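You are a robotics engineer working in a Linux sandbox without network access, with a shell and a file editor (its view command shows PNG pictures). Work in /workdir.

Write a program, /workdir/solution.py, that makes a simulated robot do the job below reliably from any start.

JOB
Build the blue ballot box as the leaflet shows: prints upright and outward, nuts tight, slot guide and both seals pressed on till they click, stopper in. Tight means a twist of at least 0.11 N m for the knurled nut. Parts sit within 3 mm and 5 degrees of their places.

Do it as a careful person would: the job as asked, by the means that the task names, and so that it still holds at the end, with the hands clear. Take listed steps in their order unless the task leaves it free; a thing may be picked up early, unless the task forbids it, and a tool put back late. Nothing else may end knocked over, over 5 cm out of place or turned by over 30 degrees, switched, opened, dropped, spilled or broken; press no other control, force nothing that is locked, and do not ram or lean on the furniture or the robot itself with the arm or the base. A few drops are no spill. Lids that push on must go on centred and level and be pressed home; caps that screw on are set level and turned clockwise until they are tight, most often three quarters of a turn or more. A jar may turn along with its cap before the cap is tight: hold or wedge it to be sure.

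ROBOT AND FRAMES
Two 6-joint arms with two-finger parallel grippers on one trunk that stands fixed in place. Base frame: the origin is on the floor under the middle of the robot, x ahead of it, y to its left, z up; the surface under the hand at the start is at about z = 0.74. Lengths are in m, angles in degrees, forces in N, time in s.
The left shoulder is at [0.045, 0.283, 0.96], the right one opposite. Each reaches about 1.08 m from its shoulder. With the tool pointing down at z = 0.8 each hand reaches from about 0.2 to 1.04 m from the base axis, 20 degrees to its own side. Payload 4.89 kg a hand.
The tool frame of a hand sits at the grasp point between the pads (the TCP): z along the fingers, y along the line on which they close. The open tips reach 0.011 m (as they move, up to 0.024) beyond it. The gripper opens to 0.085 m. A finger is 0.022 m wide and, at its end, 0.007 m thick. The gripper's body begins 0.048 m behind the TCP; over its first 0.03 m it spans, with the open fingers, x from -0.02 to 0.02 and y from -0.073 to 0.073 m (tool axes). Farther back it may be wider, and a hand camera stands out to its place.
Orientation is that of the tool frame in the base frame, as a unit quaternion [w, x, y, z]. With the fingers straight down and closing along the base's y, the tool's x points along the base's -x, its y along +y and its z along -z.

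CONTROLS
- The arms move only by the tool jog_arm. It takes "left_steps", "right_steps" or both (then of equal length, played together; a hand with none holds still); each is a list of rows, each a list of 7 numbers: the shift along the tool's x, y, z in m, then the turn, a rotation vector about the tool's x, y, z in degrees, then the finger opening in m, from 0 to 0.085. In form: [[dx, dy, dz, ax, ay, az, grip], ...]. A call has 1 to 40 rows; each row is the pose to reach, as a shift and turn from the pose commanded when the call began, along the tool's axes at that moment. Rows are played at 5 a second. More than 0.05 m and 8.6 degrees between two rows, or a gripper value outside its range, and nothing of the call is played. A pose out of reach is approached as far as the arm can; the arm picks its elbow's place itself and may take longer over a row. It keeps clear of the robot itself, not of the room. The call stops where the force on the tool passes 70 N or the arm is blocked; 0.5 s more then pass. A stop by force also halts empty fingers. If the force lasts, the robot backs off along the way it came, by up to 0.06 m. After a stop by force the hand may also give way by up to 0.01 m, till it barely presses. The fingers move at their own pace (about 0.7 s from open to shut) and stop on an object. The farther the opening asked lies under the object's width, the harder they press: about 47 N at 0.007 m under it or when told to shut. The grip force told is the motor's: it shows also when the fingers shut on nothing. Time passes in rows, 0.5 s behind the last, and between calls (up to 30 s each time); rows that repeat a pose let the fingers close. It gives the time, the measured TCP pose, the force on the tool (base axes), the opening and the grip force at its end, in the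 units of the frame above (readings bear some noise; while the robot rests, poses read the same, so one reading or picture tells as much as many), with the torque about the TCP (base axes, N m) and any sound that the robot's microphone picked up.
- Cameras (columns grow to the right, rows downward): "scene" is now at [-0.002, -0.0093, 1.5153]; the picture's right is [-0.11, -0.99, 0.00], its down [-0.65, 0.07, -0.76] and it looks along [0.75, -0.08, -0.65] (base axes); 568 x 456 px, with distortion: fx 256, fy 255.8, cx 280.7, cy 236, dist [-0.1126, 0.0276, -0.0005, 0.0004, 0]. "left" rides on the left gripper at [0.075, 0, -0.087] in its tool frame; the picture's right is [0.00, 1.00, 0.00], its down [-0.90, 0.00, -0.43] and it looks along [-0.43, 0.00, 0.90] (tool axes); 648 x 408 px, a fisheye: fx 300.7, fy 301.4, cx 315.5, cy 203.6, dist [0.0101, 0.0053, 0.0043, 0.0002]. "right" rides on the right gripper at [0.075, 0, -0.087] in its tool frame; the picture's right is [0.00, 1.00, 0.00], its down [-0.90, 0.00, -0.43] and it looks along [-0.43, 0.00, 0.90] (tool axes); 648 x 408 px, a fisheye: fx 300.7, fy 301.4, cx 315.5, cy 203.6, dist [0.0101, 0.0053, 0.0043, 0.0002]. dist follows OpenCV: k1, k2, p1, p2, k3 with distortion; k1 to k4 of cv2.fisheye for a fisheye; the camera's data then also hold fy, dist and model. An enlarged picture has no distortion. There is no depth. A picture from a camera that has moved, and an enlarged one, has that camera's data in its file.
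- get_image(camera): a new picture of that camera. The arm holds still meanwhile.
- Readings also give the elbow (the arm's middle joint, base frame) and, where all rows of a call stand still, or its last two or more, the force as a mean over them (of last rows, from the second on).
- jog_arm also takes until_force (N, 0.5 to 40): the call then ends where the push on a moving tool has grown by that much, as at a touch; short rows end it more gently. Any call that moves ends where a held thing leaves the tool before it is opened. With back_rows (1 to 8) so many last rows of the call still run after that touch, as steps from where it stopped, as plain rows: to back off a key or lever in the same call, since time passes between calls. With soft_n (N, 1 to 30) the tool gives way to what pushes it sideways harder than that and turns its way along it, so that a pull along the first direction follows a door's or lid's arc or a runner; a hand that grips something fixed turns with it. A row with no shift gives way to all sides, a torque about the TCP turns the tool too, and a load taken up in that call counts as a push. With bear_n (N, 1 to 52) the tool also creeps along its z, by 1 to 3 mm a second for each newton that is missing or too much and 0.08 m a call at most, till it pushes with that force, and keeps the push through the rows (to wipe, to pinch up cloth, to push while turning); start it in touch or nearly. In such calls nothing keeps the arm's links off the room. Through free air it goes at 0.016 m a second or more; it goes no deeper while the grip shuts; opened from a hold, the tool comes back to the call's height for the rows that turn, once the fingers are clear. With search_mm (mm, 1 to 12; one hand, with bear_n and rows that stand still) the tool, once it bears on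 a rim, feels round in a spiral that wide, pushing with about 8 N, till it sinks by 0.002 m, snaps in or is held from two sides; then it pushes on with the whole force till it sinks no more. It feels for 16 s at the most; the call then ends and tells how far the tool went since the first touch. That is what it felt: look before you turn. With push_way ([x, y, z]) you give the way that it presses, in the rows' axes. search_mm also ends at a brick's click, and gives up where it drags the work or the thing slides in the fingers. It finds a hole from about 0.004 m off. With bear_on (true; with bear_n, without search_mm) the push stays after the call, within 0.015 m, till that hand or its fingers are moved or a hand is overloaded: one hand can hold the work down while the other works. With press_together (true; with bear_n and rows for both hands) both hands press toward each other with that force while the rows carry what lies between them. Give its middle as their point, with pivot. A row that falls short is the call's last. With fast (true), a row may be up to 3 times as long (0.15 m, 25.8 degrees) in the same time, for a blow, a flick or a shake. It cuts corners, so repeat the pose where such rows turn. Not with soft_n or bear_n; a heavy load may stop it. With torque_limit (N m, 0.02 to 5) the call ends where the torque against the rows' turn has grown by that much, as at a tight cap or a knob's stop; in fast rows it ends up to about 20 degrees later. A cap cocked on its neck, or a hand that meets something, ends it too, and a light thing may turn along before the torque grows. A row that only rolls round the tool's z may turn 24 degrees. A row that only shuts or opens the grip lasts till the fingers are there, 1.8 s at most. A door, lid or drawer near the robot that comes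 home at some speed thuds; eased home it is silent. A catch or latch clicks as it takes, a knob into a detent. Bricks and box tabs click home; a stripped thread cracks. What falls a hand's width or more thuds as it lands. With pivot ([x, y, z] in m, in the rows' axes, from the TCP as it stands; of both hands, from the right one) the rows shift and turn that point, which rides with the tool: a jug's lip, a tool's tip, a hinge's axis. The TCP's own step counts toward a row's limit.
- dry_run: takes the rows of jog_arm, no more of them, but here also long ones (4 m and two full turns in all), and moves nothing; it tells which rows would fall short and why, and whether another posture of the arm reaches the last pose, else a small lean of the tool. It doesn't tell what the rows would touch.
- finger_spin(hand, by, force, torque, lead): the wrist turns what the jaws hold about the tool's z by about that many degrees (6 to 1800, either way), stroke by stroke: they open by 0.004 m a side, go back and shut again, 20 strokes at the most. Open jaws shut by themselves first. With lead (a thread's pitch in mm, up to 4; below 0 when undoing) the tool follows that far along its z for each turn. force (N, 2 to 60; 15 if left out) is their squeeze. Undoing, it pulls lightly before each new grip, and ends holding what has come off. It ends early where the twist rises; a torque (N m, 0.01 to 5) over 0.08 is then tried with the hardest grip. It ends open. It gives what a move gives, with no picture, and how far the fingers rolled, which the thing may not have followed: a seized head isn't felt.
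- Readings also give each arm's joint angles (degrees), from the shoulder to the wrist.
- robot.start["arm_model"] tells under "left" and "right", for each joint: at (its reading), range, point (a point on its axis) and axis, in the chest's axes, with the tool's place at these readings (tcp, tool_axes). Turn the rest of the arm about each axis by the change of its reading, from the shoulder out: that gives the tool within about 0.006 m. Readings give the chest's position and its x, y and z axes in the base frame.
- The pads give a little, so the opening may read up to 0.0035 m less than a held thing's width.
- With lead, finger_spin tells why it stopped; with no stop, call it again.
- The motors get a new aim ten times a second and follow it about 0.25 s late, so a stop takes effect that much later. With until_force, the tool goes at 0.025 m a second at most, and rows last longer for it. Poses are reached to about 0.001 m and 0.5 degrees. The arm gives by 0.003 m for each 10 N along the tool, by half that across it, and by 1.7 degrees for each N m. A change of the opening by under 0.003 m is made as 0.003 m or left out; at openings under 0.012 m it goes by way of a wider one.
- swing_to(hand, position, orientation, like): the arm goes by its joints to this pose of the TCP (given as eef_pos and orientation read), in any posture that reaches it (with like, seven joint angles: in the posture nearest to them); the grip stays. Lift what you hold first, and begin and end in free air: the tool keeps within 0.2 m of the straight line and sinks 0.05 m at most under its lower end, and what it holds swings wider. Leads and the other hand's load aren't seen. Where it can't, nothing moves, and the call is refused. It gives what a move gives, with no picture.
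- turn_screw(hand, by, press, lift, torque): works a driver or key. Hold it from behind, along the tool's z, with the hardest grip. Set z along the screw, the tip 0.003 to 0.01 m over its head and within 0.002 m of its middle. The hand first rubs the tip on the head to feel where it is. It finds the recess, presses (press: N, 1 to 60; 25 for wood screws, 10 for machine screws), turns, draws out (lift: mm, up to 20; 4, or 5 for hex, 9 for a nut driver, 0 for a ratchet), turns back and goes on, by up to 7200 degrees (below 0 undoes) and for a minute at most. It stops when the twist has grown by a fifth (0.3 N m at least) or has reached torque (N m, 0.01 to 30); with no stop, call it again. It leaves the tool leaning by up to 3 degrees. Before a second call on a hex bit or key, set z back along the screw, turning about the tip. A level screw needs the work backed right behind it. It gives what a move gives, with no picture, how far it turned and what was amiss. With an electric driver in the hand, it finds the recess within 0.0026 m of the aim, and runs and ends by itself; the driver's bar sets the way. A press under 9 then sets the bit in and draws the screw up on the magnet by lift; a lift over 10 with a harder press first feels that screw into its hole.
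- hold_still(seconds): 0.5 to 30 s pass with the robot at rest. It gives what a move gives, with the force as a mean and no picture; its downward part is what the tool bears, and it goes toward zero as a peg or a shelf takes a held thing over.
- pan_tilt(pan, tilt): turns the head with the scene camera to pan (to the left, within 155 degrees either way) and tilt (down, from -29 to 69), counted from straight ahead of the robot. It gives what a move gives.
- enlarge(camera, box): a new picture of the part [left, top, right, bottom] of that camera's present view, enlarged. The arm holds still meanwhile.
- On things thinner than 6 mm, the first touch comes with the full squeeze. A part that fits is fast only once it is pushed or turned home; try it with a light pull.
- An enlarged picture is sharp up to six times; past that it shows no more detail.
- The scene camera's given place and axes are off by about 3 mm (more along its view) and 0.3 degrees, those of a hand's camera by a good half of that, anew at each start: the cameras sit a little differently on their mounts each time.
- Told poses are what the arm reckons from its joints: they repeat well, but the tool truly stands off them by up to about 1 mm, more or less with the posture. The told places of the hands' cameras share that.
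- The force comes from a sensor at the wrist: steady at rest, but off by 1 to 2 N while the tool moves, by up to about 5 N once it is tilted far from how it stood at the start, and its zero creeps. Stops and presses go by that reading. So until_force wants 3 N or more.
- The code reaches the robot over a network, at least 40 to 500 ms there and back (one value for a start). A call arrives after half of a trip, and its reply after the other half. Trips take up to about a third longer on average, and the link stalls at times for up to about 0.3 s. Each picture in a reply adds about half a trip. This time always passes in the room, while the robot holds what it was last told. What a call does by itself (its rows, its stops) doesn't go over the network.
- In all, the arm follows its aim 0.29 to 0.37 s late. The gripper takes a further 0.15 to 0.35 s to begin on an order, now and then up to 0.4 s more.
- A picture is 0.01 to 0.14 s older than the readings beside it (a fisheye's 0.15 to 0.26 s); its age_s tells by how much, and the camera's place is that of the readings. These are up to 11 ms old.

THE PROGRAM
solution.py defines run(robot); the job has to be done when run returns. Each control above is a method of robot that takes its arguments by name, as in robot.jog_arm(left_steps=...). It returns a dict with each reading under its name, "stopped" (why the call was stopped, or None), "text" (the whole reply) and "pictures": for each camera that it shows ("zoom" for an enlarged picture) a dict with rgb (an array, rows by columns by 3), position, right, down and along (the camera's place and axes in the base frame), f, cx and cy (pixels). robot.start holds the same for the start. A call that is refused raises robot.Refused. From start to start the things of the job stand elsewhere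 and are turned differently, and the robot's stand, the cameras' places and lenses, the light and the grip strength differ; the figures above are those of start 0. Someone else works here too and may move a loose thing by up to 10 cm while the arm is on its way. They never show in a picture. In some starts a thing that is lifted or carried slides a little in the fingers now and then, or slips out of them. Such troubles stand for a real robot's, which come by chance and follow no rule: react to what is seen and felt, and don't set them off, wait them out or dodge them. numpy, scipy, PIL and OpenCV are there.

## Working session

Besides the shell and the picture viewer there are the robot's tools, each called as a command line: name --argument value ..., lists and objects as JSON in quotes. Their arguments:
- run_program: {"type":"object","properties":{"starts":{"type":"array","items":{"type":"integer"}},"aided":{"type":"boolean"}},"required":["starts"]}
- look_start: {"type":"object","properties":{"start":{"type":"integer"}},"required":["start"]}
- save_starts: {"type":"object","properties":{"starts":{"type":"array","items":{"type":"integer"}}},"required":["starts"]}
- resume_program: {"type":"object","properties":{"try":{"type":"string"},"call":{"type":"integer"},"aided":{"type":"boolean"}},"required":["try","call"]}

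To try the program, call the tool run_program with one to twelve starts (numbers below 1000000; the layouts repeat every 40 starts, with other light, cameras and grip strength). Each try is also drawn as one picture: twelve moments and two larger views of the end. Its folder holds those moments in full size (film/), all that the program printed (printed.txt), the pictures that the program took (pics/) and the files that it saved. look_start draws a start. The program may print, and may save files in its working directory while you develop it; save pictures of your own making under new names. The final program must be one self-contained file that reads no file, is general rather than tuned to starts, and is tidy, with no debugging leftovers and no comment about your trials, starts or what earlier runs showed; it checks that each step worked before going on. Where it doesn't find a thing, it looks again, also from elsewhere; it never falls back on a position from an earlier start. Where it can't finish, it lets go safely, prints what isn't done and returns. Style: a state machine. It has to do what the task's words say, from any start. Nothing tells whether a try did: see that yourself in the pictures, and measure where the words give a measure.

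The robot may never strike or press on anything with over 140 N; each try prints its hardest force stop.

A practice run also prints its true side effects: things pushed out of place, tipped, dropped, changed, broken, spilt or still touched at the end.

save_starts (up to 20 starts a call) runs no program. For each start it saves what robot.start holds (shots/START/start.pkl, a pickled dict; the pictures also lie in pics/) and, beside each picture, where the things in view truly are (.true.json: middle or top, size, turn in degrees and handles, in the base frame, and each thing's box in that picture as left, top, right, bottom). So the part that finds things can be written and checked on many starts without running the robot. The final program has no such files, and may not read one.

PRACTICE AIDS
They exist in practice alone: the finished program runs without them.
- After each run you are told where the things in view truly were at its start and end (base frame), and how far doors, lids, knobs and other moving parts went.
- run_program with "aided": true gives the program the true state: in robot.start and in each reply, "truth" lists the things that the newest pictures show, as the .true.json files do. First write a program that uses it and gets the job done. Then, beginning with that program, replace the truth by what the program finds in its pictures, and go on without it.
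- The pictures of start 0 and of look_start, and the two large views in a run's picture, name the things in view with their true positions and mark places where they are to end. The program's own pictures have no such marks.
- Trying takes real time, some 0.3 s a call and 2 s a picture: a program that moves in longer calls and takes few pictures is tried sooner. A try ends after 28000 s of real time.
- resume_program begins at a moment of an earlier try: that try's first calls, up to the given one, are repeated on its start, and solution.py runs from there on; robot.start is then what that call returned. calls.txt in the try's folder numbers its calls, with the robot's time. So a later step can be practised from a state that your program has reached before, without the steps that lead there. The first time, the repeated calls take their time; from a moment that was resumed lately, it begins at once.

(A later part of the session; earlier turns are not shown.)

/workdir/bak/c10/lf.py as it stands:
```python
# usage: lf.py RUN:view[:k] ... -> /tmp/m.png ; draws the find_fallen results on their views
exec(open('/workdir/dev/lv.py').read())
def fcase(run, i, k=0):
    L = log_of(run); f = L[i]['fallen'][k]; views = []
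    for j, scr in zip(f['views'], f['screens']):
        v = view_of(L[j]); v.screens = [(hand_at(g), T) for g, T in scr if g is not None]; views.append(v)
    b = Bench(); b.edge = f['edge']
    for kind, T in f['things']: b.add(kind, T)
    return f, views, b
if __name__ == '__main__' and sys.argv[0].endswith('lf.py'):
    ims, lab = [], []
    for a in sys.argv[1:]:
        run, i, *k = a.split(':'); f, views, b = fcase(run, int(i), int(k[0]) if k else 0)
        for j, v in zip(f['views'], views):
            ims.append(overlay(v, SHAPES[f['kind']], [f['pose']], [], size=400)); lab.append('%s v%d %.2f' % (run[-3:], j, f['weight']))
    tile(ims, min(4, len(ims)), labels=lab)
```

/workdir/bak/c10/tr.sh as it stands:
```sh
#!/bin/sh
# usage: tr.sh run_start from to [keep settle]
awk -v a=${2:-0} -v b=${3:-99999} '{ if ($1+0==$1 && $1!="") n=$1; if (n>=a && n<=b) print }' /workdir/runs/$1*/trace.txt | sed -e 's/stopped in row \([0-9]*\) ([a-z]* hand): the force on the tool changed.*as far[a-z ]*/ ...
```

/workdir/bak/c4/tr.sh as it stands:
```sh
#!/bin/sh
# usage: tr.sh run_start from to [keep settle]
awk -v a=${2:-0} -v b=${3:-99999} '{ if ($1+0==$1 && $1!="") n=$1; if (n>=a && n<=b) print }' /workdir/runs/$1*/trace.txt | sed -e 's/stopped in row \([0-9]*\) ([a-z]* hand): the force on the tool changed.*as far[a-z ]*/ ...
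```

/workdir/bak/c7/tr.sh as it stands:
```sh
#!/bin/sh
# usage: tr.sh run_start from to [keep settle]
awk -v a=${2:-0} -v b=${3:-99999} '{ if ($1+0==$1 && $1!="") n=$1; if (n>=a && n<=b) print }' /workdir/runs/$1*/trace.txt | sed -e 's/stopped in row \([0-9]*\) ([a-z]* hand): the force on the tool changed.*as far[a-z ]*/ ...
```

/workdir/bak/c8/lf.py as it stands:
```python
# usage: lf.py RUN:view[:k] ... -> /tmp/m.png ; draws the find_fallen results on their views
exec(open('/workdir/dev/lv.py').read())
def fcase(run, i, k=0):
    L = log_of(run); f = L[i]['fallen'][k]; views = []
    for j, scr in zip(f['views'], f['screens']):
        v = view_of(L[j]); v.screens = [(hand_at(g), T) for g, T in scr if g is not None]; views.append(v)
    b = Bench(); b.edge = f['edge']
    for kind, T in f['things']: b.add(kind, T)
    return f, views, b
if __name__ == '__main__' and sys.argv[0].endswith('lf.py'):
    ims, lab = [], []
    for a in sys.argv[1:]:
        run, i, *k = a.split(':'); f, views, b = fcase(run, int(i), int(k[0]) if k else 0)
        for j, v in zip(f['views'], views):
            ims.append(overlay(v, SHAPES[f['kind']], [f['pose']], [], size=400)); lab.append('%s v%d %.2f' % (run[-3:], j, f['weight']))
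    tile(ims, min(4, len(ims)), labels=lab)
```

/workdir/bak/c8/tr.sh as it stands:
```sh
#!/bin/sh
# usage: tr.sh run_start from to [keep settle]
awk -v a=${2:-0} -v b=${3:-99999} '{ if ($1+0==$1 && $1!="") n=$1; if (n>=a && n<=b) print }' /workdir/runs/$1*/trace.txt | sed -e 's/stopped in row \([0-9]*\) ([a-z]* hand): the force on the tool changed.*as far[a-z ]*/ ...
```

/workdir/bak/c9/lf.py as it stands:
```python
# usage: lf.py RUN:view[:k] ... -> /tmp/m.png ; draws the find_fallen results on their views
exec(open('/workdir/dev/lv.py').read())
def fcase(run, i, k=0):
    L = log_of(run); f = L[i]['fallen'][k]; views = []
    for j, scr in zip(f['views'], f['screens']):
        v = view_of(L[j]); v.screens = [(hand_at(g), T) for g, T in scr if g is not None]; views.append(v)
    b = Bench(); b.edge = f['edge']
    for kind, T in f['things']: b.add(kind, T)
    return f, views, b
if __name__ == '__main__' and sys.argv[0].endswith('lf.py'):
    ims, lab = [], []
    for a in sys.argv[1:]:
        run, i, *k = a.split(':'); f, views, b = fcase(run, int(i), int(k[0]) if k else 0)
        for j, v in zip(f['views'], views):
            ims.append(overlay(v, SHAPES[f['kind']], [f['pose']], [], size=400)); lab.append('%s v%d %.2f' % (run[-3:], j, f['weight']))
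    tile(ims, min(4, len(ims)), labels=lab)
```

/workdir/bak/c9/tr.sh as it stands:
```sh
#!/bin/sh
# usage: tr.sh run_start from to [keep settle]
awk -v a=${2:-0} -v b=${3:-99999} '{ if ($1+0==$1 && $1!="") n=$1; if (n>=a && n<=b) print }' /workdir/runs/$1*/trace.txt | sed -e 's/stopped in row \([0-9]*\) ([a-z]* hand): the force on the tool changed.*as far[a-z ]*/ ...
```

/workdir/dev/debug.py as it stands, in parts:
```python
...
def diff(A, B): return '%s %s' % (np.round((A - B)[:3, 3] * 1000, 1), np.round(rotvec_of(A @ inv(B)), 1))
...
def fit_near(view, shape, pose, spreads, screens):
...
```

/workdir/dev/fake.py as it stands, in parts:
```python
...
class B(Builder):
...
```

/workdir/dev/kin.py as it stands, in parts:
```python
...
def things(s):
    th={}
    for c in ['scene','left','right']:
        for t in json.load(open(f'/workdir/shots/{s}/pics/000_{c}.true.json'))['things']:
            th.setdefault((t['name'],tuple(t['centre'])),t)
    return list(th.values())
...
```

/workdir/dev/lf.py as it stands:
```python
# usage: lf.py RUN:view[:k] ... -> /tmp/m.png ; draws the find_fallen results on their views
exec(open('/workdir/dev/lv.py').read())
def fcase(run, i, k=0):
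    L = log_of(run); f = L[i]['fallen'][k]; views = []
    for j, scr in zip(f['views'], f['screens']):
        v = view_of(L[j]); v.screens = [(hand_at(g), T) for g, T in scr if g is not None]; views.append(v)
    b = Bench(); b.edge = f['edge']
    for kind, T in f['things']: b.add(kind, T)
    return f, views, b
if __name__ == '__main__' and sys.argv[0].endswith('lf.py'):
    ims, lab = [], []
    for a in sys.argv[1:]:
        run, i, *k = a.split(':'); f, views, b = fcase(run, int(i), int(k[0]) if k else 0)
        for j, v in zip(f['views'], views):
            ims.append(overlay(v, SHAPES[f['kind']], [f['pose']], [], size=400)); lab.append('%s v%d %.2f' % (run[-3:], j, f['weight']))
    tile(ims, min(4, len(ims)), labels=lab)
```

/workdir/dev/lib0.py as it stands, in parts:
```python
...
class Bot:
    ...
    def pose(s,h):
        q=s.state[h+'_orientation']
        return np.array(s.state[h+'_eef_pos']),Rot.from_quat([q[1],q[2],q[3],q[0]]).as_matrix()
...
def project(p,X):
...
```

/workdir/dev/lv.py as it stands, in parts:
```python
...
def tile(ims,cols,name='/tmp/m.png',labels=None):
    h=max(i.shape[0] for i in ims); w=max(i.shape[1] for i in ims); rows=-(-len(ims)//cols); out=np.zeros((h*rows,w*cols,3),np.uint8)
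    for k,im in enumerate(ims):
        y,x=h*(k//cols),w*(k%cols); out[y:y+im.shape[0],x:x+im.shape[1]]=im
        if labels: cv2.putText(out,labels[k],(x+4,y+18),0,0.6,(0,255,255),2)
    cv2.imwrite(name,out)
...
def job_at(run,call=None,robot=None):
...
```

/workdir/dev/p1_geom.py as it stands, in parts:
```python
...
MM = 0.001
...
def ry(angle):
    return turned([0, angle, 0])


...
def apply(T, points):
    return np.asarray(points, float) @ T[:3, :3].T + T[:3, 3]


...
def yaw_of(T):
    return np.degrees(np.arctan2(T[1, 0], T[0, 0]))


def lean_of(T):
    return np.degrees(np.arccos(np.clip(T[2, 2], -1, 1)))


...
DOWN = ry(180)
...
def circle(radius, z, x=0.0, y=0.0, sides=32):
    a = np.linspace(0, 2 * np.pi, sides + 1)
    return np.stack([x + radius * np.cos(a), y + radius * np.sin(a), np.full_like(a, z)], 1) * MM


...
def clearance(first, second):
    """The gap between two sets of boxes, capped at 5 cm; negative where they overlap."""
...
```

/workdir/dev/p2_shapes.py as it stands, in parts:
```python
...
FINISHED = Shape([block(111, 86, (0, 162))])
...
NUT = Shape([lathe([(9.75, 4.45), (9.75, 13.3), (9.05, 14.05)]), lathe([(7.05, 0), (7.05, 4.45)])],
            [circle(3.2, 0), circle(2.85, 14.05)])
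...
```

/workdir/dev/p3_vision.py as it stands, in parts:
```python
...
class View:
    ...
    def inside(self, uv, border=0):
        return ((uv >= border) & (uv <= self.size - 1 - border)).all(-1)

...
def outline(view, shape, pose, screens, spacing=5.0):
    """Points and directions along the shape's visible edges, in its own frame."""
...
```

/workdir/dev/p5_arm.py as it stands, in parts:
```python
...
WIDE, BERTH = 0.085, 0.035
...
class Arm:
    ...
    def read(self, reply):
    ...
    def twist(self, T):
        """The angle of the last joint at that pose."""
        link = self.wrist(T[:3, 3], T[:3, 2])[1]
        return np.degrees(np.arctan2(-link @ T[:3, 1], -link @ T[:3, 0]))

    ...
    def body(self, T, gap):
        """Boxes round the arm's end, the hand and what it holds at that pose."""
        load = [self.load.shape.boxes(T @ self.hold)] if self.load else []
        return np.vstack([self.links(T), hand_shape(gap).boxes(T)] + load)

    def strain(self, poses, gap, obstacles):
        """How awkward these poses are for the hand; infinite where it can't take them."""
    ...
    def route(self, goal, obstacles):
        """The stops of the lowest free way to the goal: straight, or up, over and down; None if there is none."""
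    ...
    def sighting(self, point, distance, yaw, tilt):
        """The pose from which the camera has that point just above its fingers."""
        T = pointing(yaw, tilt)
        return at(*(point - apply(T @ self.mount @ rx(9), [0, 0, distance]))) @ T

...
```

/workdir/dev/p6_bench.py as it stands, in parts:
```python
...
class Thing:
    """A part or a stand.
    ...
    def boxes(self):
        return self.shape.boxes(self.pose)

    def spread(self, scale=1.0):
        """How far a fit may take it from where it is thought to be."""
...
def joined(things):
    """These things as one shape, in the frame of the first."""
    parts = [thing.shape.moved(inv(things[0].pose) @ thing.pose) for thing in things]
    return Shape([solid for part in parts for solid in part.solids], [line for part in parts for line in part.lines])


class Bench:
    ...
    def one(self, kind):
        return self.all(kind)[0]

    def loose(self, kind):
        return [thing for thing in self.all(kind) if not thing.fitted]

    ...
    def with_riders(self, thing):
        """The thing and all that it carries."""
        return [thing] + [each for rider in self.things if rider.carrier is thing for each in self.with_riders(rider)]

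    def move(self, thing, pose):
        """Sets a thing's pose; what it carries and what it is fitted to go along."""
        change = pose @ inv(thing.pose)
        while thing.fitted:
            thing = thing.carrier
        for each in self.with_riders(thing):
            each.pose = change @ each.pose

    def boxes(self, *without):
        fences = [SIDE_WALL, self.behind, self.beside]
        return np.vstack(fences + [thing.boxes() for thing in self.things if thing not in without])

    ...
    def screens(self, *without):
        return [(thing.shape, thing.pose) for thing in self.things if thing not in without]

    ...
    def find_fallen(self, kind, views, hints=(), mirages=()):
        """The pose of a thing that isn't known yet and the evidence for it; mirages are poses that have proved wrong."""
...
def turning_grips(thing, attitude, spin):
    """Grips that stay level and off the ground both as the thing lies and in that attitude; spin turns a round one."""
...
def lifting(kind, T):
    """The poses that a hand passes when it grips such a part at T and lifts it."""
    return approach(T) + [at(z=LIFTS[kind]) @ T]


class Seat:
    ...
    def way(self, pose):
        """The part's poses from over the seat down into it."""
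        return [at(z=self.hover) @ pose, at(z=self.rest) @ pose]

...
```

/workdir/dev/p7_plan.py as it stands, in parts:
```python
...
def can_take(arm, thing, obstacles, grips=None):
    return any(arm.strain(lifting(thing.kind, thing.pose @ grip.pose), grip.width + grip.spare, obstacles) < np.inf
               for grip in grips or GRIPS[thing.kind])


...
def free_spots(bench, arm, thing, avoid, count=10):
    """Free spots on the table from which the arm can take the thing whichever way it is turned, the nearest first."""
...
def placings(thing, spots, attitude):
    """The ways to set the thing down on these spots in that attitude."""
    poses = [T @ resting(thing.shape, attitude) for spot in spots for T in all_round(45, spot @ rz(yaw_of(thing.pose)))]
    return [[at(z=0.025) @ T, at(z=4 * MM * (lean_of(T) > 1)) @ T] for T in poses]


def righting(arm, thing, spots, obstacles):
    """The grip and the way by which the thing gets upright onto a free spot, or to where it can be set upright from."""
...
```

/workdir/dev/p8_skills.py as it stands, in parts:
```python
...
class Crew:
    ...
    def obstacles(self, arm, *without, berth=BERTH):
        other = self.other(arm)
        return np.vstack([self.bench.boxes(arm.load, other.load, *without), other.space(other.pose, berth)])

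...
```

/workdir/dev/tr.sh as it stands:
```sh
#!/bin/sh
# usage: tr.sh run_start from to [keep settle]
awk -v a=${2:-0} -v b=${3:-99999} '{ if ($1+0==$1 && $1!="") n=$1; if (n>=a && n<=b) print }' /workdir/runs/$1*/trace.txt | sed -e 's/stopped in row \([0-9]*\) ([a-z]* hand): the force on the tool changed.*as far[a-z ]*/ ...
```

```bash
cd /workdir; dev/tr.sh 036_start3013 420 450; grep -i -E "seal|base|rack" runs/036_start3013/printed.txt | head; ls runs/036_start3013 | head -30
```

```text
 420 1138.4 screw_down -> 0.9169 -0.2884 0.8633 yaw 16.62 lean 0.00
 420 1138.4 == NUTS wall 2021 cpu 187
 420 1138.4 == SEALS wall 2021 cpu 187
 420 1138.4 stand_by right seal at 0.7100 -0.4715 0.7400 yaw 45.00 lean 0.00 tilt 0 spare 14
 422 1142.3 see v115 seal [0.9] [-0.1 0.1 -0.2] [-0. -0.1 0. ]
 424 1148.6 pinch -> gap 0.0156
 426 1155.2 TROUBLE the seal has left the fingers | check_load < arrive < travel < go < align < fit < fit_next < step
 426 1155.2 == RECOVER wall 2041 cpu 188
 427 1156.7 ! right heard: thud [0.3 -0.8 -0.3] z 0.9425 gap 0.0196
 428 1158.8 find_again seal
 428 1158.8 hunt seal [0.8816 -0.1609]
 430 1160.6 fallen seal ['v116'] hints 1 1.58 0.8327 -0.1479 0.7400 yaw -0.00 lean 0.00 cpu 1.1
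 430 1160.6 inspect seal 0.8327 -0.1479 0.7400 yaw -0.00 lean 0.00
 436 1173.3 fallen seal ['v117', 'v118', 'v119'] hints 1 0.50 0.8324 -0.1485 0.7570 yaw -180.00 lean 179.90 cpu 3.1
 436 1173.3 inspect -> 0.8324 -0.1485 0.7570 yaw -180.00 lean 179.90
 436 1173.3 hunt -> 0.8324 -0.1485 0.7570 yaw -180.00 lean 179.90
 436 1173.3 == SEALS wall 2062 cpu 193
 436 1173.3 put_aside seal 0.8324 -0.1485 0.7570 yaw -180.00 lean 179.90
 436 1173.3 TROUBLE no hand can get at the seal | put_aside < fetch < fit < fit_next < step
 436 1173.3 == RECOVER wall 2083 cpu 203
 440 1192.8 find_again seal
 440 1192.8 hunt seal [0.8324 -0.1485]
 442 1225.0 fallen seal ['v121'] hints 1 1.84 0.8323 -0.1478 0.7569 yaw -180.00 lean 179.84 cpu 1.5
 442 1225.0 inspect seal 0.8323 -0.1478 0.7569 yaw -180.00 lean 179.84
 449 1243.3 fallen seal ['v122', 'v123', 'v124'] hints 2 0.37 0.8313 -0.1475 0.7577 yaw -180.00 lean 179.36 cpu 4.2
 449 1243.3 inspect -> 0.8313 -0.1475 0.7577 yaw -180.00 lean 179.36
 449 1243.3 hunt -> 0.8313 -0.1475 0.7577 yaw -180.00 lean 179.36
 449 1243.3 == SEALS wall 2239 cpu 273
 449 1243.3 put_aside seal 0.8313 -0.1475 0.7577 yaw -180.00 lean 179.36
 449 1243.3 TROUBLE no hand can get at the seal | put_aside < fetch < fit < fit_next < step
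 449 1243.3 == RECOVER wall 2268 cpu 285
SEALS: the seal has left the fingers
SEALS: no hand can get at the seal
SEALS: no hand can get at the seal
SEALS: no hand can get at the seal
SEALS: no hand can get at the seal
SEALS: no hand can get at the seal
SEALS: no hand can get at the seal
SEALS: no hand can get at the seal
Not done: 2 x seal, 1 x guide, 1 x stopper
calls.txt
cp.pkl
film
film.png
log00.pkl
log01.pkl
log02.pkl
log03.pkl
log04.pkl
pics
printed.txt
solution.py
texts.txt
trace.txt
```

```bash
cd /workdir; export OMP_NUM_THREADS=1; python3 dev/lv.py 036_start3013:116:r 036_start3013:117:r 036_start3013:118:r
```

```text
(no output)
```

View /tmp/m.png

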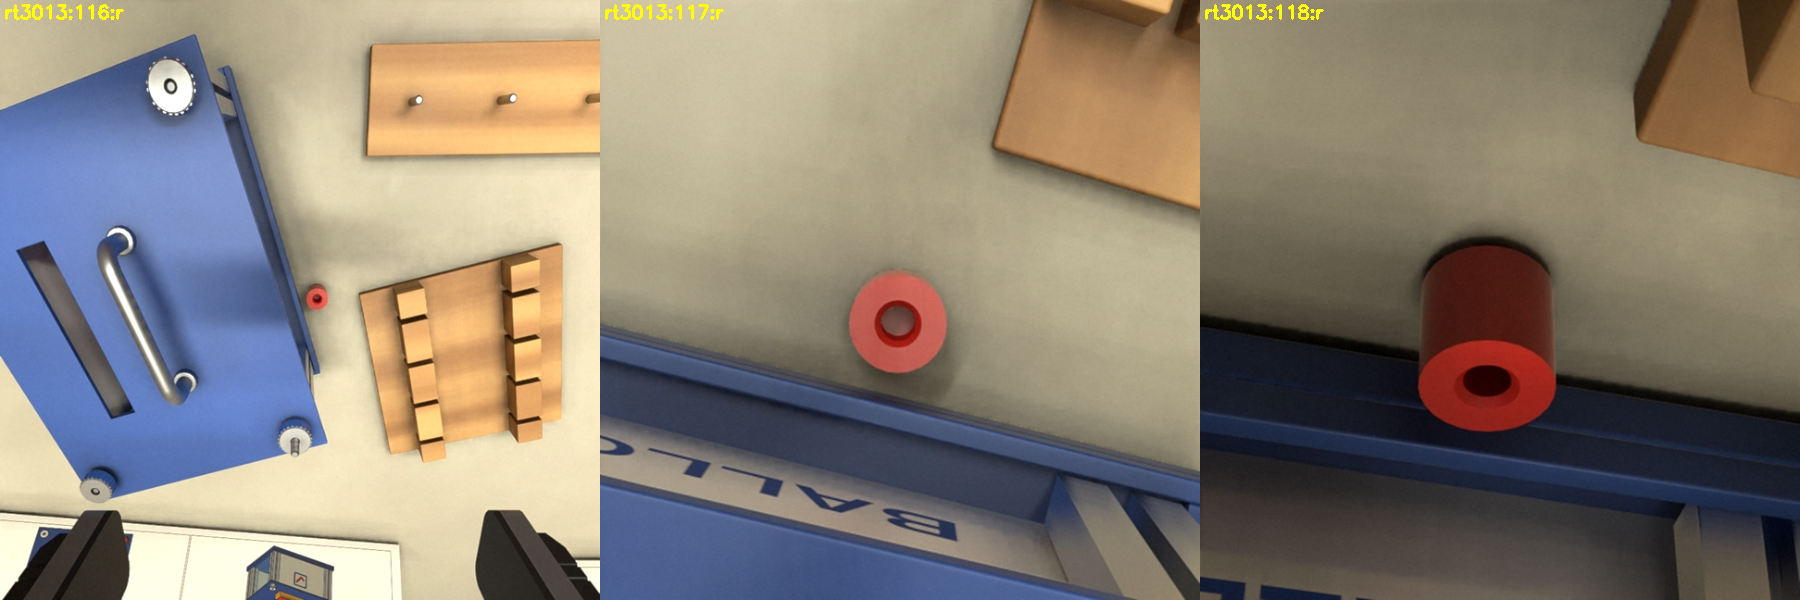

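```bash
cd /workdir; export OMP_NUM_THREADS=1; cat > /tmp/t1.py <<'E'
import sys; sys.argv=['x']; exec(open('/workdir/dev/lf.py').read())
import time
job=job_at('036_start3013',436); B=job.builder; b=job.bench
for t in b.things: print(t.kind, np.round(t.pose[:3,3],3), round(yaw_of(t.pose)), round(lean_of(t.pose)), t.fitted)
thing=[t for t in b.loose('seal') if lean_of(t.pose)>20][0]
obst=b.boxes(thing)
spots=free_spots(b,B.right,thing,FINISHED.boxes(b.one('base').pose)); print(len(spots),[np.round(s[:2,3],2) for s in spots])
for arm in (B.right,B.left):
    for name,att in (('up',ry(0)),('90',ry(90)),('-90',ry(-90)),('same',ry(180))):
        n=0;tot=0
        for spin in range(0,360,15):
            for g in turning_grips(thing,att,spin):
                tot+=1
                s=arm.strain(lifting(thing.kind,thing.pose@g.pose),g.width+g.spare,obst)
                if s<np.inf:
                    n+=1
                    if n<3: print('   ',spin,round(lean_of(thing.pose@g.pose@DOWN)),round(s,2),round(g.cost,2))
        print(arm.name,name,n,tot)
E
python3 /tmp/t1.py; cat dev/fakedrop.py; cat dev/fd.sh
```

```text
base [ 0.814 -0.25   0.74 ] 17 0 False
top [ 0.814 -0.25   0.86 ] 17 0 True
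rack [ 0.884 -0.024  0.74 ] -76 0 False
post [ 0.919 -0.286  0.75 ] 17 0 True
post [ 0.709 -0.213  0.75 ] 17 0 True
post [ 0.746 -0.338  0.75 ] 17 0 True
post [ 0.882 -0.162  0.75 ] 17 0 True
guide [ 0.794 -0.511  0.74 ] 95 0 False
stand [ 0.788 -0.648  0.74 ] 90 0 False
seal [ 0.762 -0.397  0.74 ] 90 0 False
nut [ 0.917 -0.288  0.863] 17 0 True
nut [ 0.707 -0.215  0.863] 107 0 True
nut [ 0.878 -0.162  0.863] 17 0 True
nut [ 0.744 -0.338  0.863] 17 0 True
window [ 0.9   -0.224  0.75 ] -73 0 True
window [ 0.728 -0.275  0.75 ] 107 0 True
printed [ 0.832 -0.312  0.75 ] 17 0 True
printed [ 0.795 -0.187  0.75 ] -163 0 True
holder [ 0.707 -0.005  0.74 ] -89 0 False
seal [ 0.832 -0.148  0.757] -180 180 False
10 [array([ 0.78, -0.12]), array([ 0.78, -0.08]), array([ 0.78, -0.04]), array([ 0.7 , -0.16]), array([ 0.9 , -0.36]), array([ 0.94, -0.36]), array([0.78, 0.08]), array([ 0.7 , -0.36]), array([ 0.82, -0.4 ]), array([ 0.86, -0.4 ])]
right up 0 0
    240 30 2.25 4.11
    240 30 2.42 3.09
right 90 37 1152
    60 30 2.1 4.11
    60 30 2.37 3.09
right -90 37 1152
    60 30 2.1 3.41
    60 30 2.37 2.39
right same 74 5040
left up 0 0
    240 30 2.36 4.11
    240 30 2.54 3.09
left 90 50 1152
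    60 45 2.45 3.82
    60 45 2.28 3.03
left -90 50 1152
    60 45 2.45 3.81
    60 45 2.03 4.11
left same 88 5040
"""Offline check of righting: a part lies at a random place in some attitude."""
import sys; args=sys.argv[1:]; sys.argv=['x']
exec(open('/workdir/dev/fake.py').read().replace("__name__ == '__main__'","False"))
def case(n,kind,att):
    r = Fake(n); job = Job(r); b = job.builder = B(r); b.notes = []; r.arms = dict(left=b.left, right=b.right)
    b.scan(SPOTS); bench = job.bench = b.bench = bench_of(n); bench.edge = float(np.clip(bench.one('holder').pose[0, 3] - 0.11, 0.55, 0.64)); bench.fence()
    rng=np.random.default_rng(n+int(lean_of(att))); base=bench.one('base'); base.pose=base_place(bench,b.right,job.seats)
    for t in small_parts(bench):
        if clearance(t.boxes(),FINISHED.boxes(base.pose))<0.01: bench.things.remove(t)
    for seat in job.seats:
        if seat.kind==kind or (seat.kind=='nut' and kind!='post'): break
        t=bench.loose(seat.kind)[0]; t.pose=seat.poses(bench)[0]; t.fitted=True; t.carrier=base
    for t in bench.loose(kind): bench.things.remove(t)
    while True:
        c=base.pose[:2,3]+(rng.uniform([-.14,-.05],[.1,.35]) if kind=='post' else rng.uniform([-.17,-.3],[.13,.15]))
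        g=bench.ground(BARE_DEPTH,c[None])
        if not len(g) or c[0]<bench.edge+0.02: continue
        P=at(*g[0])@at(z=2e-4)@rz(rng.uniform(0,360))@resting(SHAPES[kind],att)
        if clearance(SHAPES[kind].boxes(P),bench.boxes())>0: break
    t=bench.add(kind,P); seat=next(s for s in job.seats if s.kind==kind); t0=time.process_time()
    if kind=='stopper': bench.add('guide',bench.one('top').pose@site(0,-32,-3)); bench.things.remove(bench.one('guide')) if len(bench.all('guide'))>1 else 0
    room=clearance(SHAPES[kind].boxes(P)[:1],FINISHED.boxes(base.pose))
    try: b.fetch(seat); b.align(b.right,seat); res='ok'
    except Trouble as e: res='FAIL '+str(e)
    print(n,kind,round(lean_of(att)),np.round(apply(inv(base.pose),g[0])*1000).astype(int),'x %.2f y %.2f'%tuple(c),res,'cpu',int(time.process_time()-t0),*b.notes,flush=True)
for n in range(int(args[1]),int(args[2])):
    for kind in args[0].split(','):
        for att in ATTITUDES[kind][1:]+ATTITUDES[kind][:1]*(kind in ROUND):
            if not (kind=='guide' and abs(att[2,0])>0.9): case(n,kind,att)
cd /workdir; export OMP_NUM_THREADS=1
(timeout 550 python3 dev/fakedrop.py $1 $2 $3 > /tmp/a.txt 2>&1 & timeout 550 python3 dev/fakedrop.py $1 $3 $4 > /tmp/b.txt 2>&1; wait); cat /tmp/a.txt /tmp/b.txt | awk '{k=$2" "$3; n[k]++; if ($0 ~ / ok /) o[k]++} END{for (k in n) print k, o[k]+0"/"n[k]}' | sort | tr '\n' ';'; echo; grep -v " ok " /tmp/a.txt /tmp/b.txt | grep -v "stopper 180" | grep -v "guide 47" | cut -c12-130 | head -30
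```

```bash
cd /workdir; export OMP_NUM_THREADS=1; cat > /tmp/t1.py <<'E'
import sys; sys.argv=['x']; exec(open('/workdir/dev/lf.py').read())
import time
job=job_at('036_start3013',436); B=job.builder; b=job.bench
thing=[t for t in b.loose('seal') if lean_of(t.pose)>20][0]
obst=b.boxes(thing)
spots=free_spots(b,B.right,thing,FINISHED.boxes(b.one('base').pose),100); print(b.edge,len(spots))
arm=B.right
for s in spots:
    att=ry(90)
    onward = sorted(turning_grips(Thing(thing.kind, att), ry(0), 0), key=lambda grip: grip.cost)[:8]
    ways = [way for way in placings(thing, [s], att) if can_take(arm, Thing(thing.kind, way[-1]), obst, onward)]
    t0=time.process_time(); c=righting(arm,thing,[s],obst)
    print(np.round(s[:2,3],2), round(clearance(thing.shape.boxes(s),obst),3), len(ways), bool(c), bool(righting(B.left,thing,[s],obst)), round(time.process_time()-t0,1),flush=True)
E
timeout 500 python3 /tmp/t1.py
```

```text
0.641 49
[ 0.78 -0.12] 0.029 2 False False 3.9
[ 0.78 -0.08] 0.029 2 False False 3.9
[ 0.78 -0.04] 0.024 3 False False 4.1
[ 0.7  -0.16] 0.029 3 False False 3.8
[ 0.9  -0.36] 0.038 2 False False 2.1
[ 0.94 -0.36] 0.05 2 False False 2.0
[0.78 0.08] 0.031 2 False False 3.7
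[ 0.7  -0.36] 0.03 4 False False 3.6
[ 0.82 -0.4 ] 0.037 3 False False 2.2
[ 0.86 -0.4 ] 0.048 2 False False 2.1
[ 0.9 -0.4] 0.05 2 False False 2.1
[ 0.94 -0.4 ] 0.05 2 False False 2.0
[ 0.7 -0.4] 0.041 5 True False 3.1
[ 0.86 -0.44] 0.045 3 False False 2.2
[ 0.9  -0.44] 0.05 3 False False 2.2
[ 0.74 -0.44] 0.027 5 True False 1.8
[ 0.94 -0.44] 0.05 3 False False 2.1
[ 0.7  -0.44] 0.05 6 True False 3.1
[ 0.86 -0.48] 0.041 5 True False 1.7
[ 0.9  -0.48] 0.05 4 True False 1.9
[ 0.74 -0.48] 0.033 7 True False 1.7
[ 0.94 -0.48] 0.05 4 False False 2.1
[ 0.7  -0.48] 0.05 8 True False 1.7
[ 0.86 -0.52] 0.038 5 True False 1.9
[ 0.9  -0.52] 0.05 5 True False 1.9
[ 0.74 -0.52] 0.037 8 True False 1.7
[ 0.94 -0.52] 0.05 3 False False 1.9
[ 0.7  -0.52] 0.05 8 True False 1.7
[ 0.86 -0.56] 0.034 5 False False 2.2
[ 0.9  -0.56] 0.05 5 False False 2.1
[ 0.74 -0.56] 0.025 8 True False 1.9
[ 0.94 -0.56] 0.05 4 False False 2.2
[ 0.7  -0.56] 0.05 8 True False 1.9
[ 0.86 -0.6 ] 0.034 5 False False 2.3
[ 0.9 -0.6] 0.05 5 False False 2.3
[ 0.74 -0.6 ] 0.025 8 True False 1.9
[ 0.7 -0.6] 0.05 8 True False 1.9
[ 0.86 -0.64] 0.039 4 False False 2.2
[ 0.9  -0.64] 0.05 4 False False 2.2
[ 0.74 -0.64] 0.025 7 True False 1.9
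[ 0.7  -0.64] 0.05 7 True False 1.8
[ 0.86 -0.68] 0.039 4 False False 2.1
[ 0.9  -0.68] 0.05 4 False False 2.0
[ 0.74 -0.68] 0.025 6 True False 1.7
[ 0.7  -0.68] 0.05 6 True False 1.7
[ 0.86 -0.72] 0.039 3 False False 1.9
[ 0.9  -0.72] 0.05 3 False False 1.9
[ 0.74 -0.72] 0.025 5 True False 1.6
[ 0.7  -0.72] 0.05 5 True False 1.6
```

```bash
cd /workdir; export OMP_NUM_THREADS=1; cat dev/sub.py; for r in 034 035 036; do for d in runs/${r}_*; do echo "$d: $(grep -h TROUBLE $d/trace.txt | sed -e 's/.*TROUBLE //' -e 's/ |.*//' -e 's/the //g' -e 's/has left fingers/SLIP/' | uniq -c | tr -s ' ' | tr '\n' ';')"; done; done | grep ';'
```

```text
def sub(f,a,b,n=1):
    f='/workdir/dev/'+f; s=open(f).read(); assert s.count(a)>=1,(f,a); assert n==0 or s.count(a)==1,('many',f,a); open(f,'w').write(s.replace(a,b))

def between(f,a,b,new):
    p='/workdir/dev/'+f; s=open(p).read(); i=s.index(a); j=s.index(b,i) if b else len(s); open(p,'w').write(s[:i]+new+s[j:])
runs/034_start2018:  1 base didn't slide all way; 1 printed SLIP; 1 nut SLIP;
runs/034_start2027:  1 fingers missed nut;
runs/034_start2030:  1 nut SLIP;
runs/034_start2031:  2 top has been moved;
runs/034_start2033:  1 post SLIP; 6 fingers missed top;
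runs/034_start2034:  1 guide sticks on its way down;
runs/034_start2035:  1 post SLIP; 1 fingers missed top; 1 guide SLIP;
runs/034_start2038:  1 fingers missed nut;
runs/035_start3002:  1 right hand was held up on its way;
runs/035_start3004:  1 window SLIP;
runs/035_start3005:  1 window SLIP;
runs/035_start3006:  1 fingers missed top;
runs/035_start3009:  1 window SLIP; 1 seal can't be made out in fingers;
runs/035_start3010:  1 window sticks on its way down; 1 fingers missed nut; 1 nut SLIP; 1 stopper SLIP;
runs/035_start3011:  1 nut SLIP; 1 no nut is to be seen;
runs/036_start3012:  1 no hand can get at nut; 1 right hand was held up on its way;
runs/036_start3013:  1 seal SLIP; 7 no hand can get at seal;
runs/036_start3014:  1 fingers missed nut; 1 guide sticks on its way down;
runs/036_start3016:  1 nut isn't between fingers; 1 no nut is to be seen;
runs/036_start3022:  1 fingers missed top; 1 nut SLIP; 1 right hand has no free way; 1 no nut is to be seen;
runs/036_start3036:  1 top SLIP; 1 nut SLIP; 3 stopper SLIP;
```

```bash
cd /workdir; export OMP_NUM_THREADS=1; dev/tr.sh 036_start3022 288 340; python3 dev/lv.py 036_start3022:82:r 036_start3022:83:r 036_start3022:84:r
```

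```text
 288 736.0 ! right stopped: the twist at the wrist rose to the torque asked for [-1. 0. 0.] z 0.8914 gap 0.0295
 290 739.6 screw_down -> 0.7147 -0.0065 0.8636 yaw 37.84 lean 0.00
 290 739.6 == NUTS wall 1381 cpu 161
 290 739.6 stand_by right nut at 0.6889 -0.2620 0.7399 yaw 0.00 lean 0.00 tilt 9 spare 14
 292 743.3 see v81 nut [0.84, 0.84] [1.3 -0.4 -0.4] [-0. 0. 0.]
 294 750.7 pinch -> gap 0.0184
 296 754.2 ! right heard: thud; row 5 (right hand): the held thing left the tool [-0.5 0.5 0. ] z 0.9345 gap 0.0
 296 754.2 TROUBLE the nut has left the fingers | check_load < arrive < travel < go < align < fit < fit_next < step
 296 754.2 == RECOVER wall 1397 cpu 163
 298 757.8 find_again nut
 298 757.8 hunt nut [0.6905 -0.2623]
 300 760.4 fallen nut ['v82'] hints 1 0.14 0.6710 -0.0514 0.7464 yaw 2.19 lean 87.70 cpu 19.9
 302 783.2 fallen nut ['v83'] hints 1 0.08 0.6507 -0.1654 0.7355 yaw -0.22 lean 19.69 cpu 19.2
 304 806.2 fallen nut ['v84'] hints 1 0.22 0.7766 -0.1474 0.8702 yaw -6.00 lean 59.03 cpu 17.0
 304 806.2 inspect nut 0.7766 -0.1474 0.8702 yaw -6.00 lean 59.03
 311 835.6 fallen nut ['v85', 'v86', 'v87'] hints 1 0.00 0.7859 -0.1460 0.8727 yaw -4.12 lean 85.03 cpu 7.5
 311 835.6 inspect -> None
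 311 835.6 fallen nut ['v84'] hints 1 0.26 0.7801 -0.1195 0.8699 yaw -6.01 lean 59.05 cpu 17.0
 311 835.6 inspect nut 0.7801 -0.1195 0.8699 yaw -6.01 lean 59.05
 318 873.4 fallen nut ['v88', 'v89', 'v90'] hints 1 -0.00 0.7895 -0.1073 0.8858 yaw 0.18 lean 84.71 cpu 7.1
 318 873.4 inspect -> None
 320 883.1 fallen nut ['v91'] hints 1 0.19 0.8011 -0.2682 0.7460 yaw -20.75 lean 59.01 cpu 22.4
 320 883.1 inspect nut 0.8011 -0.2682 0.7460 yaw -20.75 lean 59.01
 327 917.5 fallen nut ['v92', 'v93', 'v94'] hints 1 0.03 0.8156 -0.2723 0.7479 yaw -54.60 lean 91.38 cpu 6.6
 327 917.5 inspect -> None
 327 917.5 fallen nut ['v91'] hints 1 0.04 0.6610 -0.1875 0.7498 yaw -69.04 lean 90.00 cpu 21.8
 329 949.7 fallen nut ['v95'] hints 1 0.17 0.6846 -0.1813 0.7501 yaw 147.04 lean 88.76 cpu 19.9
 329 949.7 inspect nut 0.6846 -0.1813 0.7501 yaw 147.04 lean 88.76
 334 979.6 TROUBLE the right hand has no free way | go < close_looks < inspect < hunt < find_again < recover < step
 334 979.6 == RECOVER wall 1757 cpu 323
 338 987.1 == NUTS wall 1873 cpu 374
 338 987.1 stand_by right nut at 0.7309 -0.3802 0.7399 yaw 0.00 lean 0.00 tilt 0 spare 14
 340 1020.2 see v99 nut [0.84, 0.84] [1.2 -0.6 -0.5] [-0. 0. 0.]
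```

View /tmp/m.png

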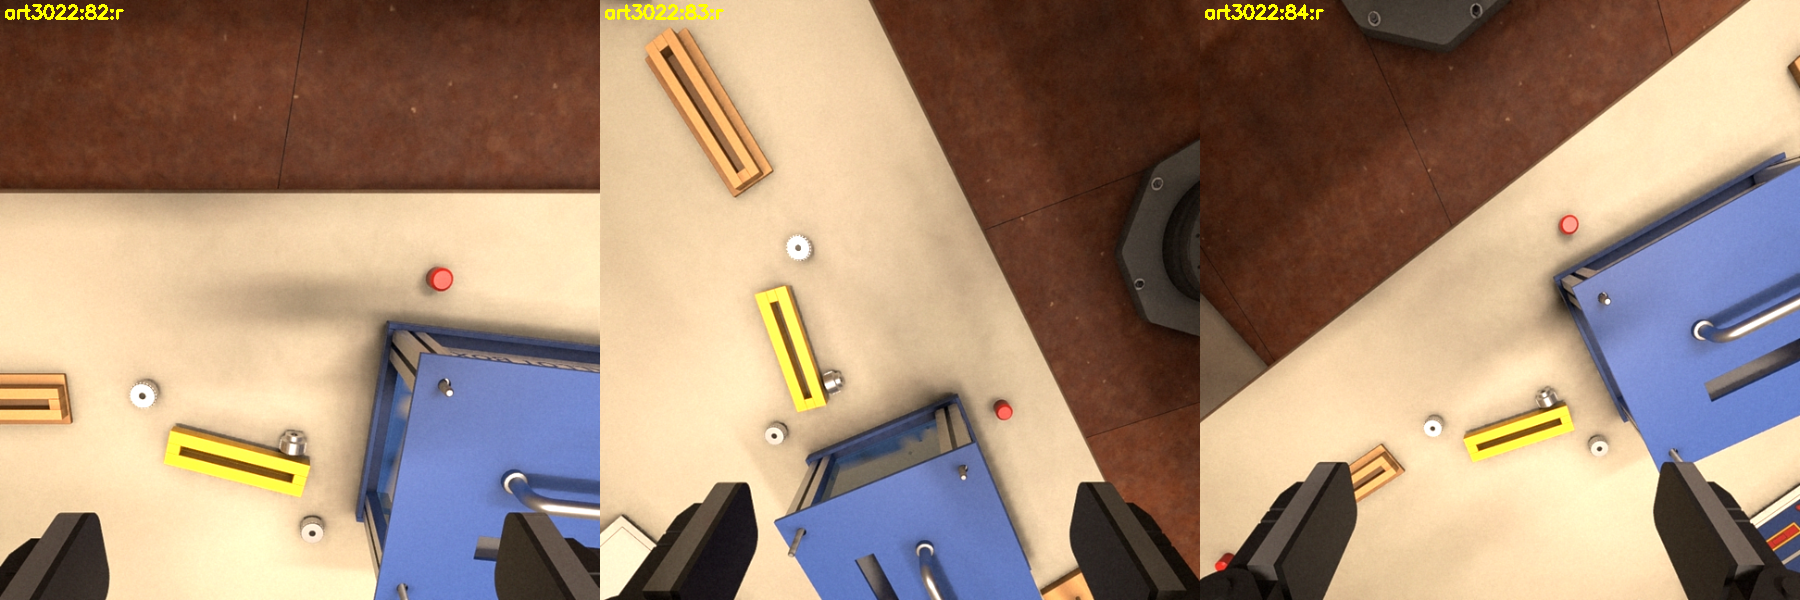

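```bash
cd /workdir; export OMP_NUM_THREADS=1; cat > /tmp/t2.py <<'E'
import sys; sys.argv=['x']; exec(open('/workdir/dev/lf.py').read())
import time
run='036_start3022'
ims=[]
for i in (82,83,84):
    f,views,_=fcase(run,i); job=job_at(run,296); b=job.bench
    lost=[t for t in b.loose('nut') if t.pose[2,3]>0.8]; b.things.remove(lost[0])
    v=views[0]; t0=time.process_time()
    im=np.clip(v.rgb[...,::-1]*1.1,0,255).astype(np.uint8)
    def draw(t,col):
        for u,w in v.project(apply(t.pose,outline(v,t.shape,t.pose,b.screens(t),3)[0])): cv2.circle(im,(int(u*16),int(w*16)),10,col,-1,cv2.LINE_AA,4)
    for t in b.things: draw(t,(0,0,255))
    for root in [t for t in b.things if not t.carrier]:
        fam=b.with_riders(root)
        if v.inside(v.project(apply(root.pose,root.shape.corners))).mean()<0.2: continue
        seen=fit_near(v,joined(fam),root.pose,[root.spread(),root.spread(4)],b.screens(*fam))
        print(i,root.kind,None if seen is None else diff(seen,root.pose),round(time.process_time()-t0,1))
        if seen is not None: b.move(root,seen)
    for t in b.things: draw(t,(0,255,0))
    p,w=b.find_fallen('nut',views,f['hints']); print('   ->',np.round(p[:3,3],3),round(lean_of(p)),round(w,2))
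    ims.append(im)
tile([cv2.resize(i,(900,900)) for i in ims[:2]],2)
E
python3 /tmp/t2.py
```

```text
82 base [ 0.2 -0.   0.1] [-0.1 -0.   0.5] 3.6
82 guide [ 6.  -1.7 -0.1] [ 0.   0.  -6.7] 4.4
82 stand [0.1 0.  0. ] [-0.  0. -0.] 4.4
82 seal [ 0.4 -0.4 -0. ] [ 0. -0.  0.] 4.4
82 nut [-0.3 -2.1  0. ] [-0.  0. -0.] 4.9
82 nut [-0.  -0.8 -0. ] [ 0.  0. -0.] 5.3
   -> [ 0.773 -0.27   0.756] 74 0.26
83 base [ 0.5 -0.6 -0. ] [-0.1 -0.2  0.4] 3.4
83 guide [ 6.7 -2.7 -0.1] [-0.  -0.  -6.7] 4.2
83 stand [ 0.8 -1.1  0. ] [0. 0. 0.] 4.2
83 seal [ 0.9 -1.3 -0. ] [ 0. -0. -0.] 4.6
83 nut [ 1.5 -3.1  0. ] [ 0.  0. -0.] 5.1
83 nut [ 0.6 -1.7  0. ] [ 0.  0. -0.] 5.6
83 holder [-0.1 -2.5 -0.1] [ 0.   0.  -0.3] 6.0
   -> [ 0.769 -0.271  0.749] 16 0.3
84 base [-0.7  0.8 -0.3] [-0.1 -0.   0.4] 3.8
84 guide [ 5.8 -0.9 -0.1] [ 0.   0.  -6.7] 4.5
84 stopper None 4.6
84 stand [-0.2  0.9 -0. ] [-0.  0. -0.] 4.6
84 seal [ 0.3  0.4 -0. ] [0. 0. 0.] 4.9
84 seal None 4.9
84 nut [ 0.1 -1.4  0. ] [-0.  0. -0.] 5.3
84 nut [-0.   0.5 -0. ] [0. 0. 0.] 5.8
   -> [ 0.851 -0.089  0.746] 59 0.19
```

View /tmp/m.png

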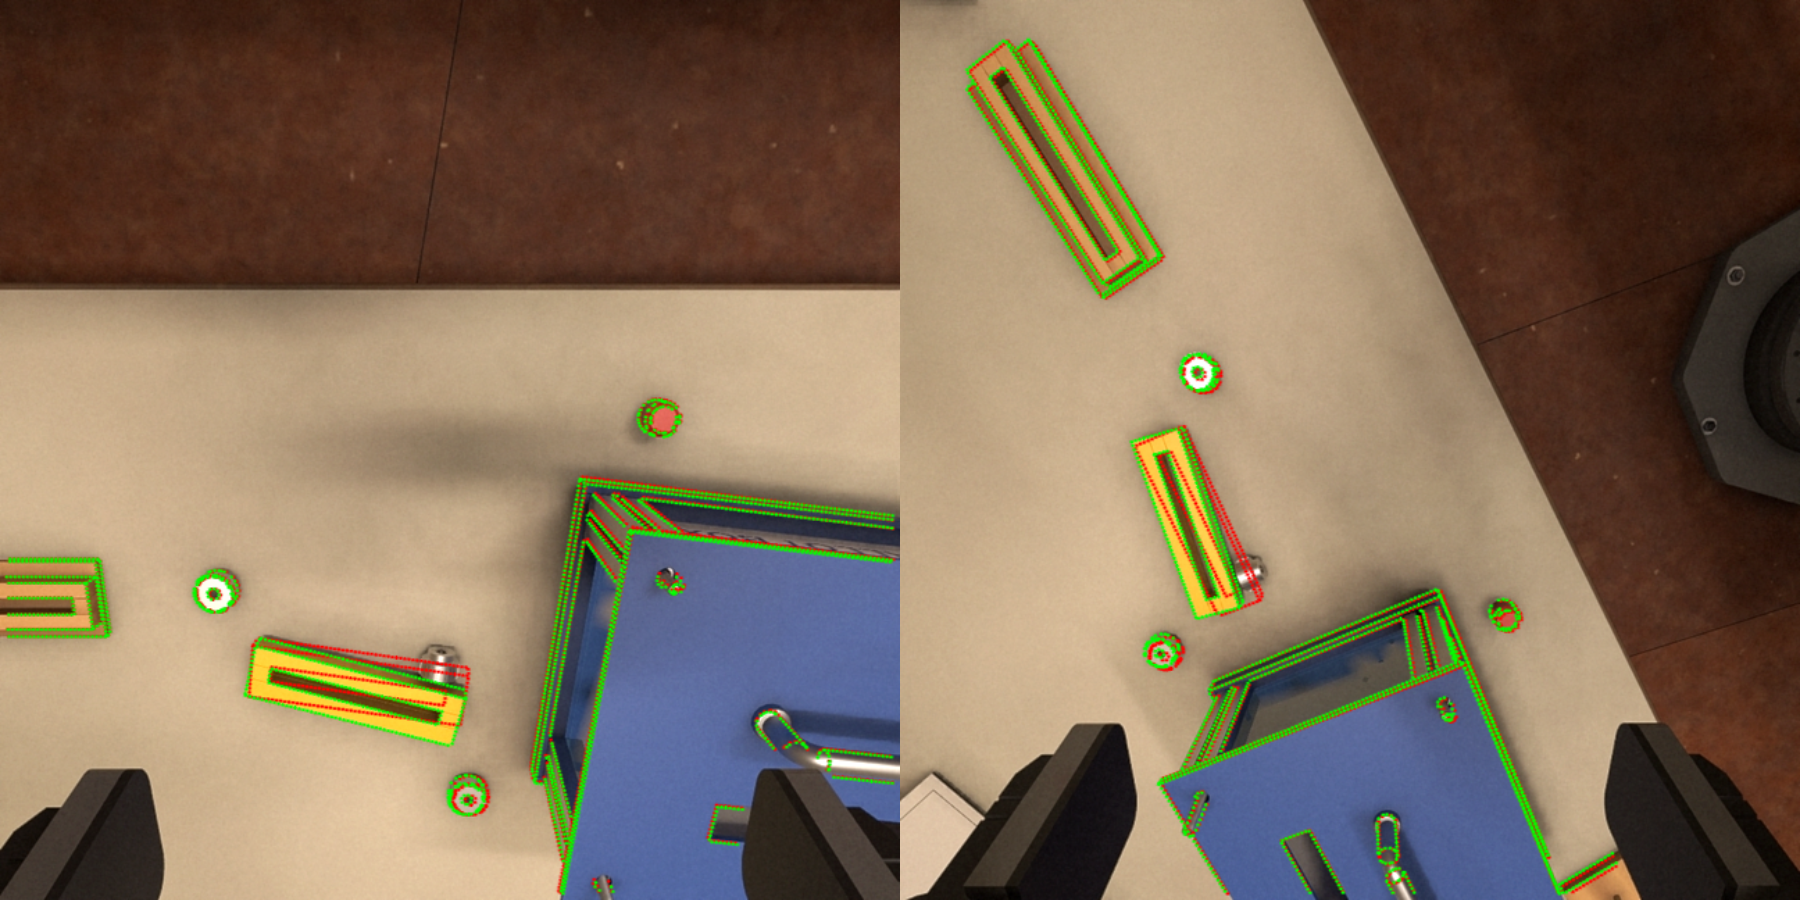

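```bash
cd /workdir; export OMP_NUM_THREADS=1; cat > /tmp/t3.py <<'E'
import sys; sys.argv=['x']; exec(open('/workdir/dev/lf.py').read())
import time
run='036_start3022'
job=job_at(run,334); B=job.builder; b=job.bench; arm=B.right
print(np.round(arm.aim[:3,3],3), round(lean_of(arm.aim@DOWN)), arm.twist(arm.aim), clearance(arm.body(arm.aim,WIDE),B.obstacles(arm)))
f,views,_=fcase(run,95); pose=f['pose']; shape=NUT
corners=apply(pose, shape.corners + np.sign(shape.corners - shape.middle) * 8 * MM)
middle=corners.mean(0); near=0.17+0.7*np.ptp(corners,axis=0).max(); obstacles=B.obstacles(arm)
for extra, yaw, tilt in itertools.product((0, 0.08), range(-120, 121, 30), (-12, 10, 30)):
    T = arm.sighting(middle, near + extra, yaw, tilt)
    cost = 0.3 * arm.strain([T], WIDE, obstacles) + 3 * extra
    if cost<0.6:
        t0=time.process_time(); r=arm.route(T,obstacles); print(extra,yaw,tilt,round(cost,2),round(clearance(arm.body(T,WIDE),obstacles),3),r and len(r),round(time.process_time()-t0,2))
E
python3 /tmp/t3.py; dev/tr.sh 036_start3012 355 385
```

```text
[ 0.678 -0.088  0.902] 30 -119.58025379325395 0.015324715427340995
0 -120 -12 0.09 0.026 3 0.02
0 -90 -12 0.21 0.006 None 0.15
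0 -30 30 0.07 0.007 None 0.16
0 0 30 0.01 0.027 3 0.02
0 30 10 0.02 0.009 3 0.02
0 30 30 0.02 0.032 3 0.03
0 60 30 0.04 0.022 3 0.03
0 90 30 0.29 0.005 None 0.37
0.08 -120 -12 0.33 0.045 1 0.01
0.08 -120 10 0.34 0.021 3 0.01
0.08 -90 -12 0.31 0.044 3 0.01
0.08 -90 10 0.32 0.018 1 0.0
0.08 -90 30 0.33 0.015 1 0.0
0.08 -60 -12 0.29 0.027 3 0.01
0.08 -60 10 0.3 0.032 1 0.0
0.08 -60 30 0.31 0.029 1 0.0
0.08 -30 -12 0.27 0.017 3 0.02
0.08 -30 10 0.27 0.05 1 0.01
0.08 -30 30 0.28 0.05 1 0.01
0.08 0 -12 0.25 0.029 3 0.02
0.08 0 10 0.25 0.045 1 0.01
0.08 0 30 0.25 0.05 1 0.01
0.08 30 -12 0.25 0.044 1 0.01
0.08 30 10 0.26 0.049 1 0.01
0.08 30 30 0.26 0.05 1 0.01
0.08 60 -12 0.27 0.025 1 0.01
0.08 60 10 0.28 0.044 1 0.02
0.08 60 30 0.29 0.05 1 0.02
0.08 90 -12 0.29 0.018 1 0.02
0.08 90 10 0.31 0.044 1 0.02
0.08 90 30 0.32 0.05 1 0.02
0.08 120 -12 0.32 0.031 1 0.04
0.08 120 10 0.33 0.03 1 0.04
0.08 120 30 0.34 0.036 1 0.04
 355 862.1 see v97 nut [0.82, 0.82] [0.4 0.4 -0.8] [-0. -0.1 -0. ]
 356 868.4 ! right row 15 (right hand): the torque grew by the amount asked [-0.1 -1. -0.9] z 0.8921 gap 0.0187
 358 872.2 see v98 nut [0.81, 0.81] [-0.3 -0.2 -0.3] [-0. -0.1 -0. ]
 360 887.8 ! right stopped: the twist at the wrist rose to the torque asked for [0.2 -0.1 -0.5] z 0.8922 gap 0.0296
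 362 890.9 screw_down -> 0.6310 -0.2518 0.8638 yaw -5.41 lean 0.00
 362 890.9 == NUTS wall 1651 cpu 174
 362 890.9 put_aside nut 0.7758 0.3993 0.7400 yaw 0.00 lean 0.01
 362 890.9 TROUBLE no hand can get at the nut | put_aside < fetch < fit < fit_next < step
 362 890.9 == RECOVER wall 1664 cpu 181
 362 890.9 find_again nut
 362 890.9 hunt nut [0.7758 0.3993]
 365 903.5 fallen nut ['v99'] hints 1 0.49 0.7669 0.3832 0.7442 yaw -0.07 lean 5.14 cpu 28.1
 365 903.5 inspect nut 0.7669 0.3832 0.7442 yaw -0.07 lean 5.14
 371 941.1 fallen nut ['v100', 'v101', 'v102'] hints 2 -0.01 0.7485 0.3822 0.7597 yaw 5.24 lean 34.18 cpu 7.4
 371 941.1 inspect -> None
 371 941.1 fallen nut ['v99'] hints 1 0.35 0.7117 0.5121 0.7476 yaw -10.24 lean 92.37 cpu 28.3
 371 941.1 inspect nut 0.7117 0.5121 0.7476 yaw -10.24 lean 92.37
 378 984.3 fallen nut ['v103', 'v104', 'v105'] hints 1 0.00 0.7081 0.5188 0.7432 yaw -117.53 lean 89.59 cpu 6.3
 378 984.3 inspect -> None
 380 993.8 fallen nut ['v106'] hints 1 0.59 0.7564 0.3584 0.7573 yaw -96.15 lean 76.11 cpu 22.8
 380 993.8 inspect nut 0.7564 0.3584 0.7573 yaw -96.15 lean 76.11
```

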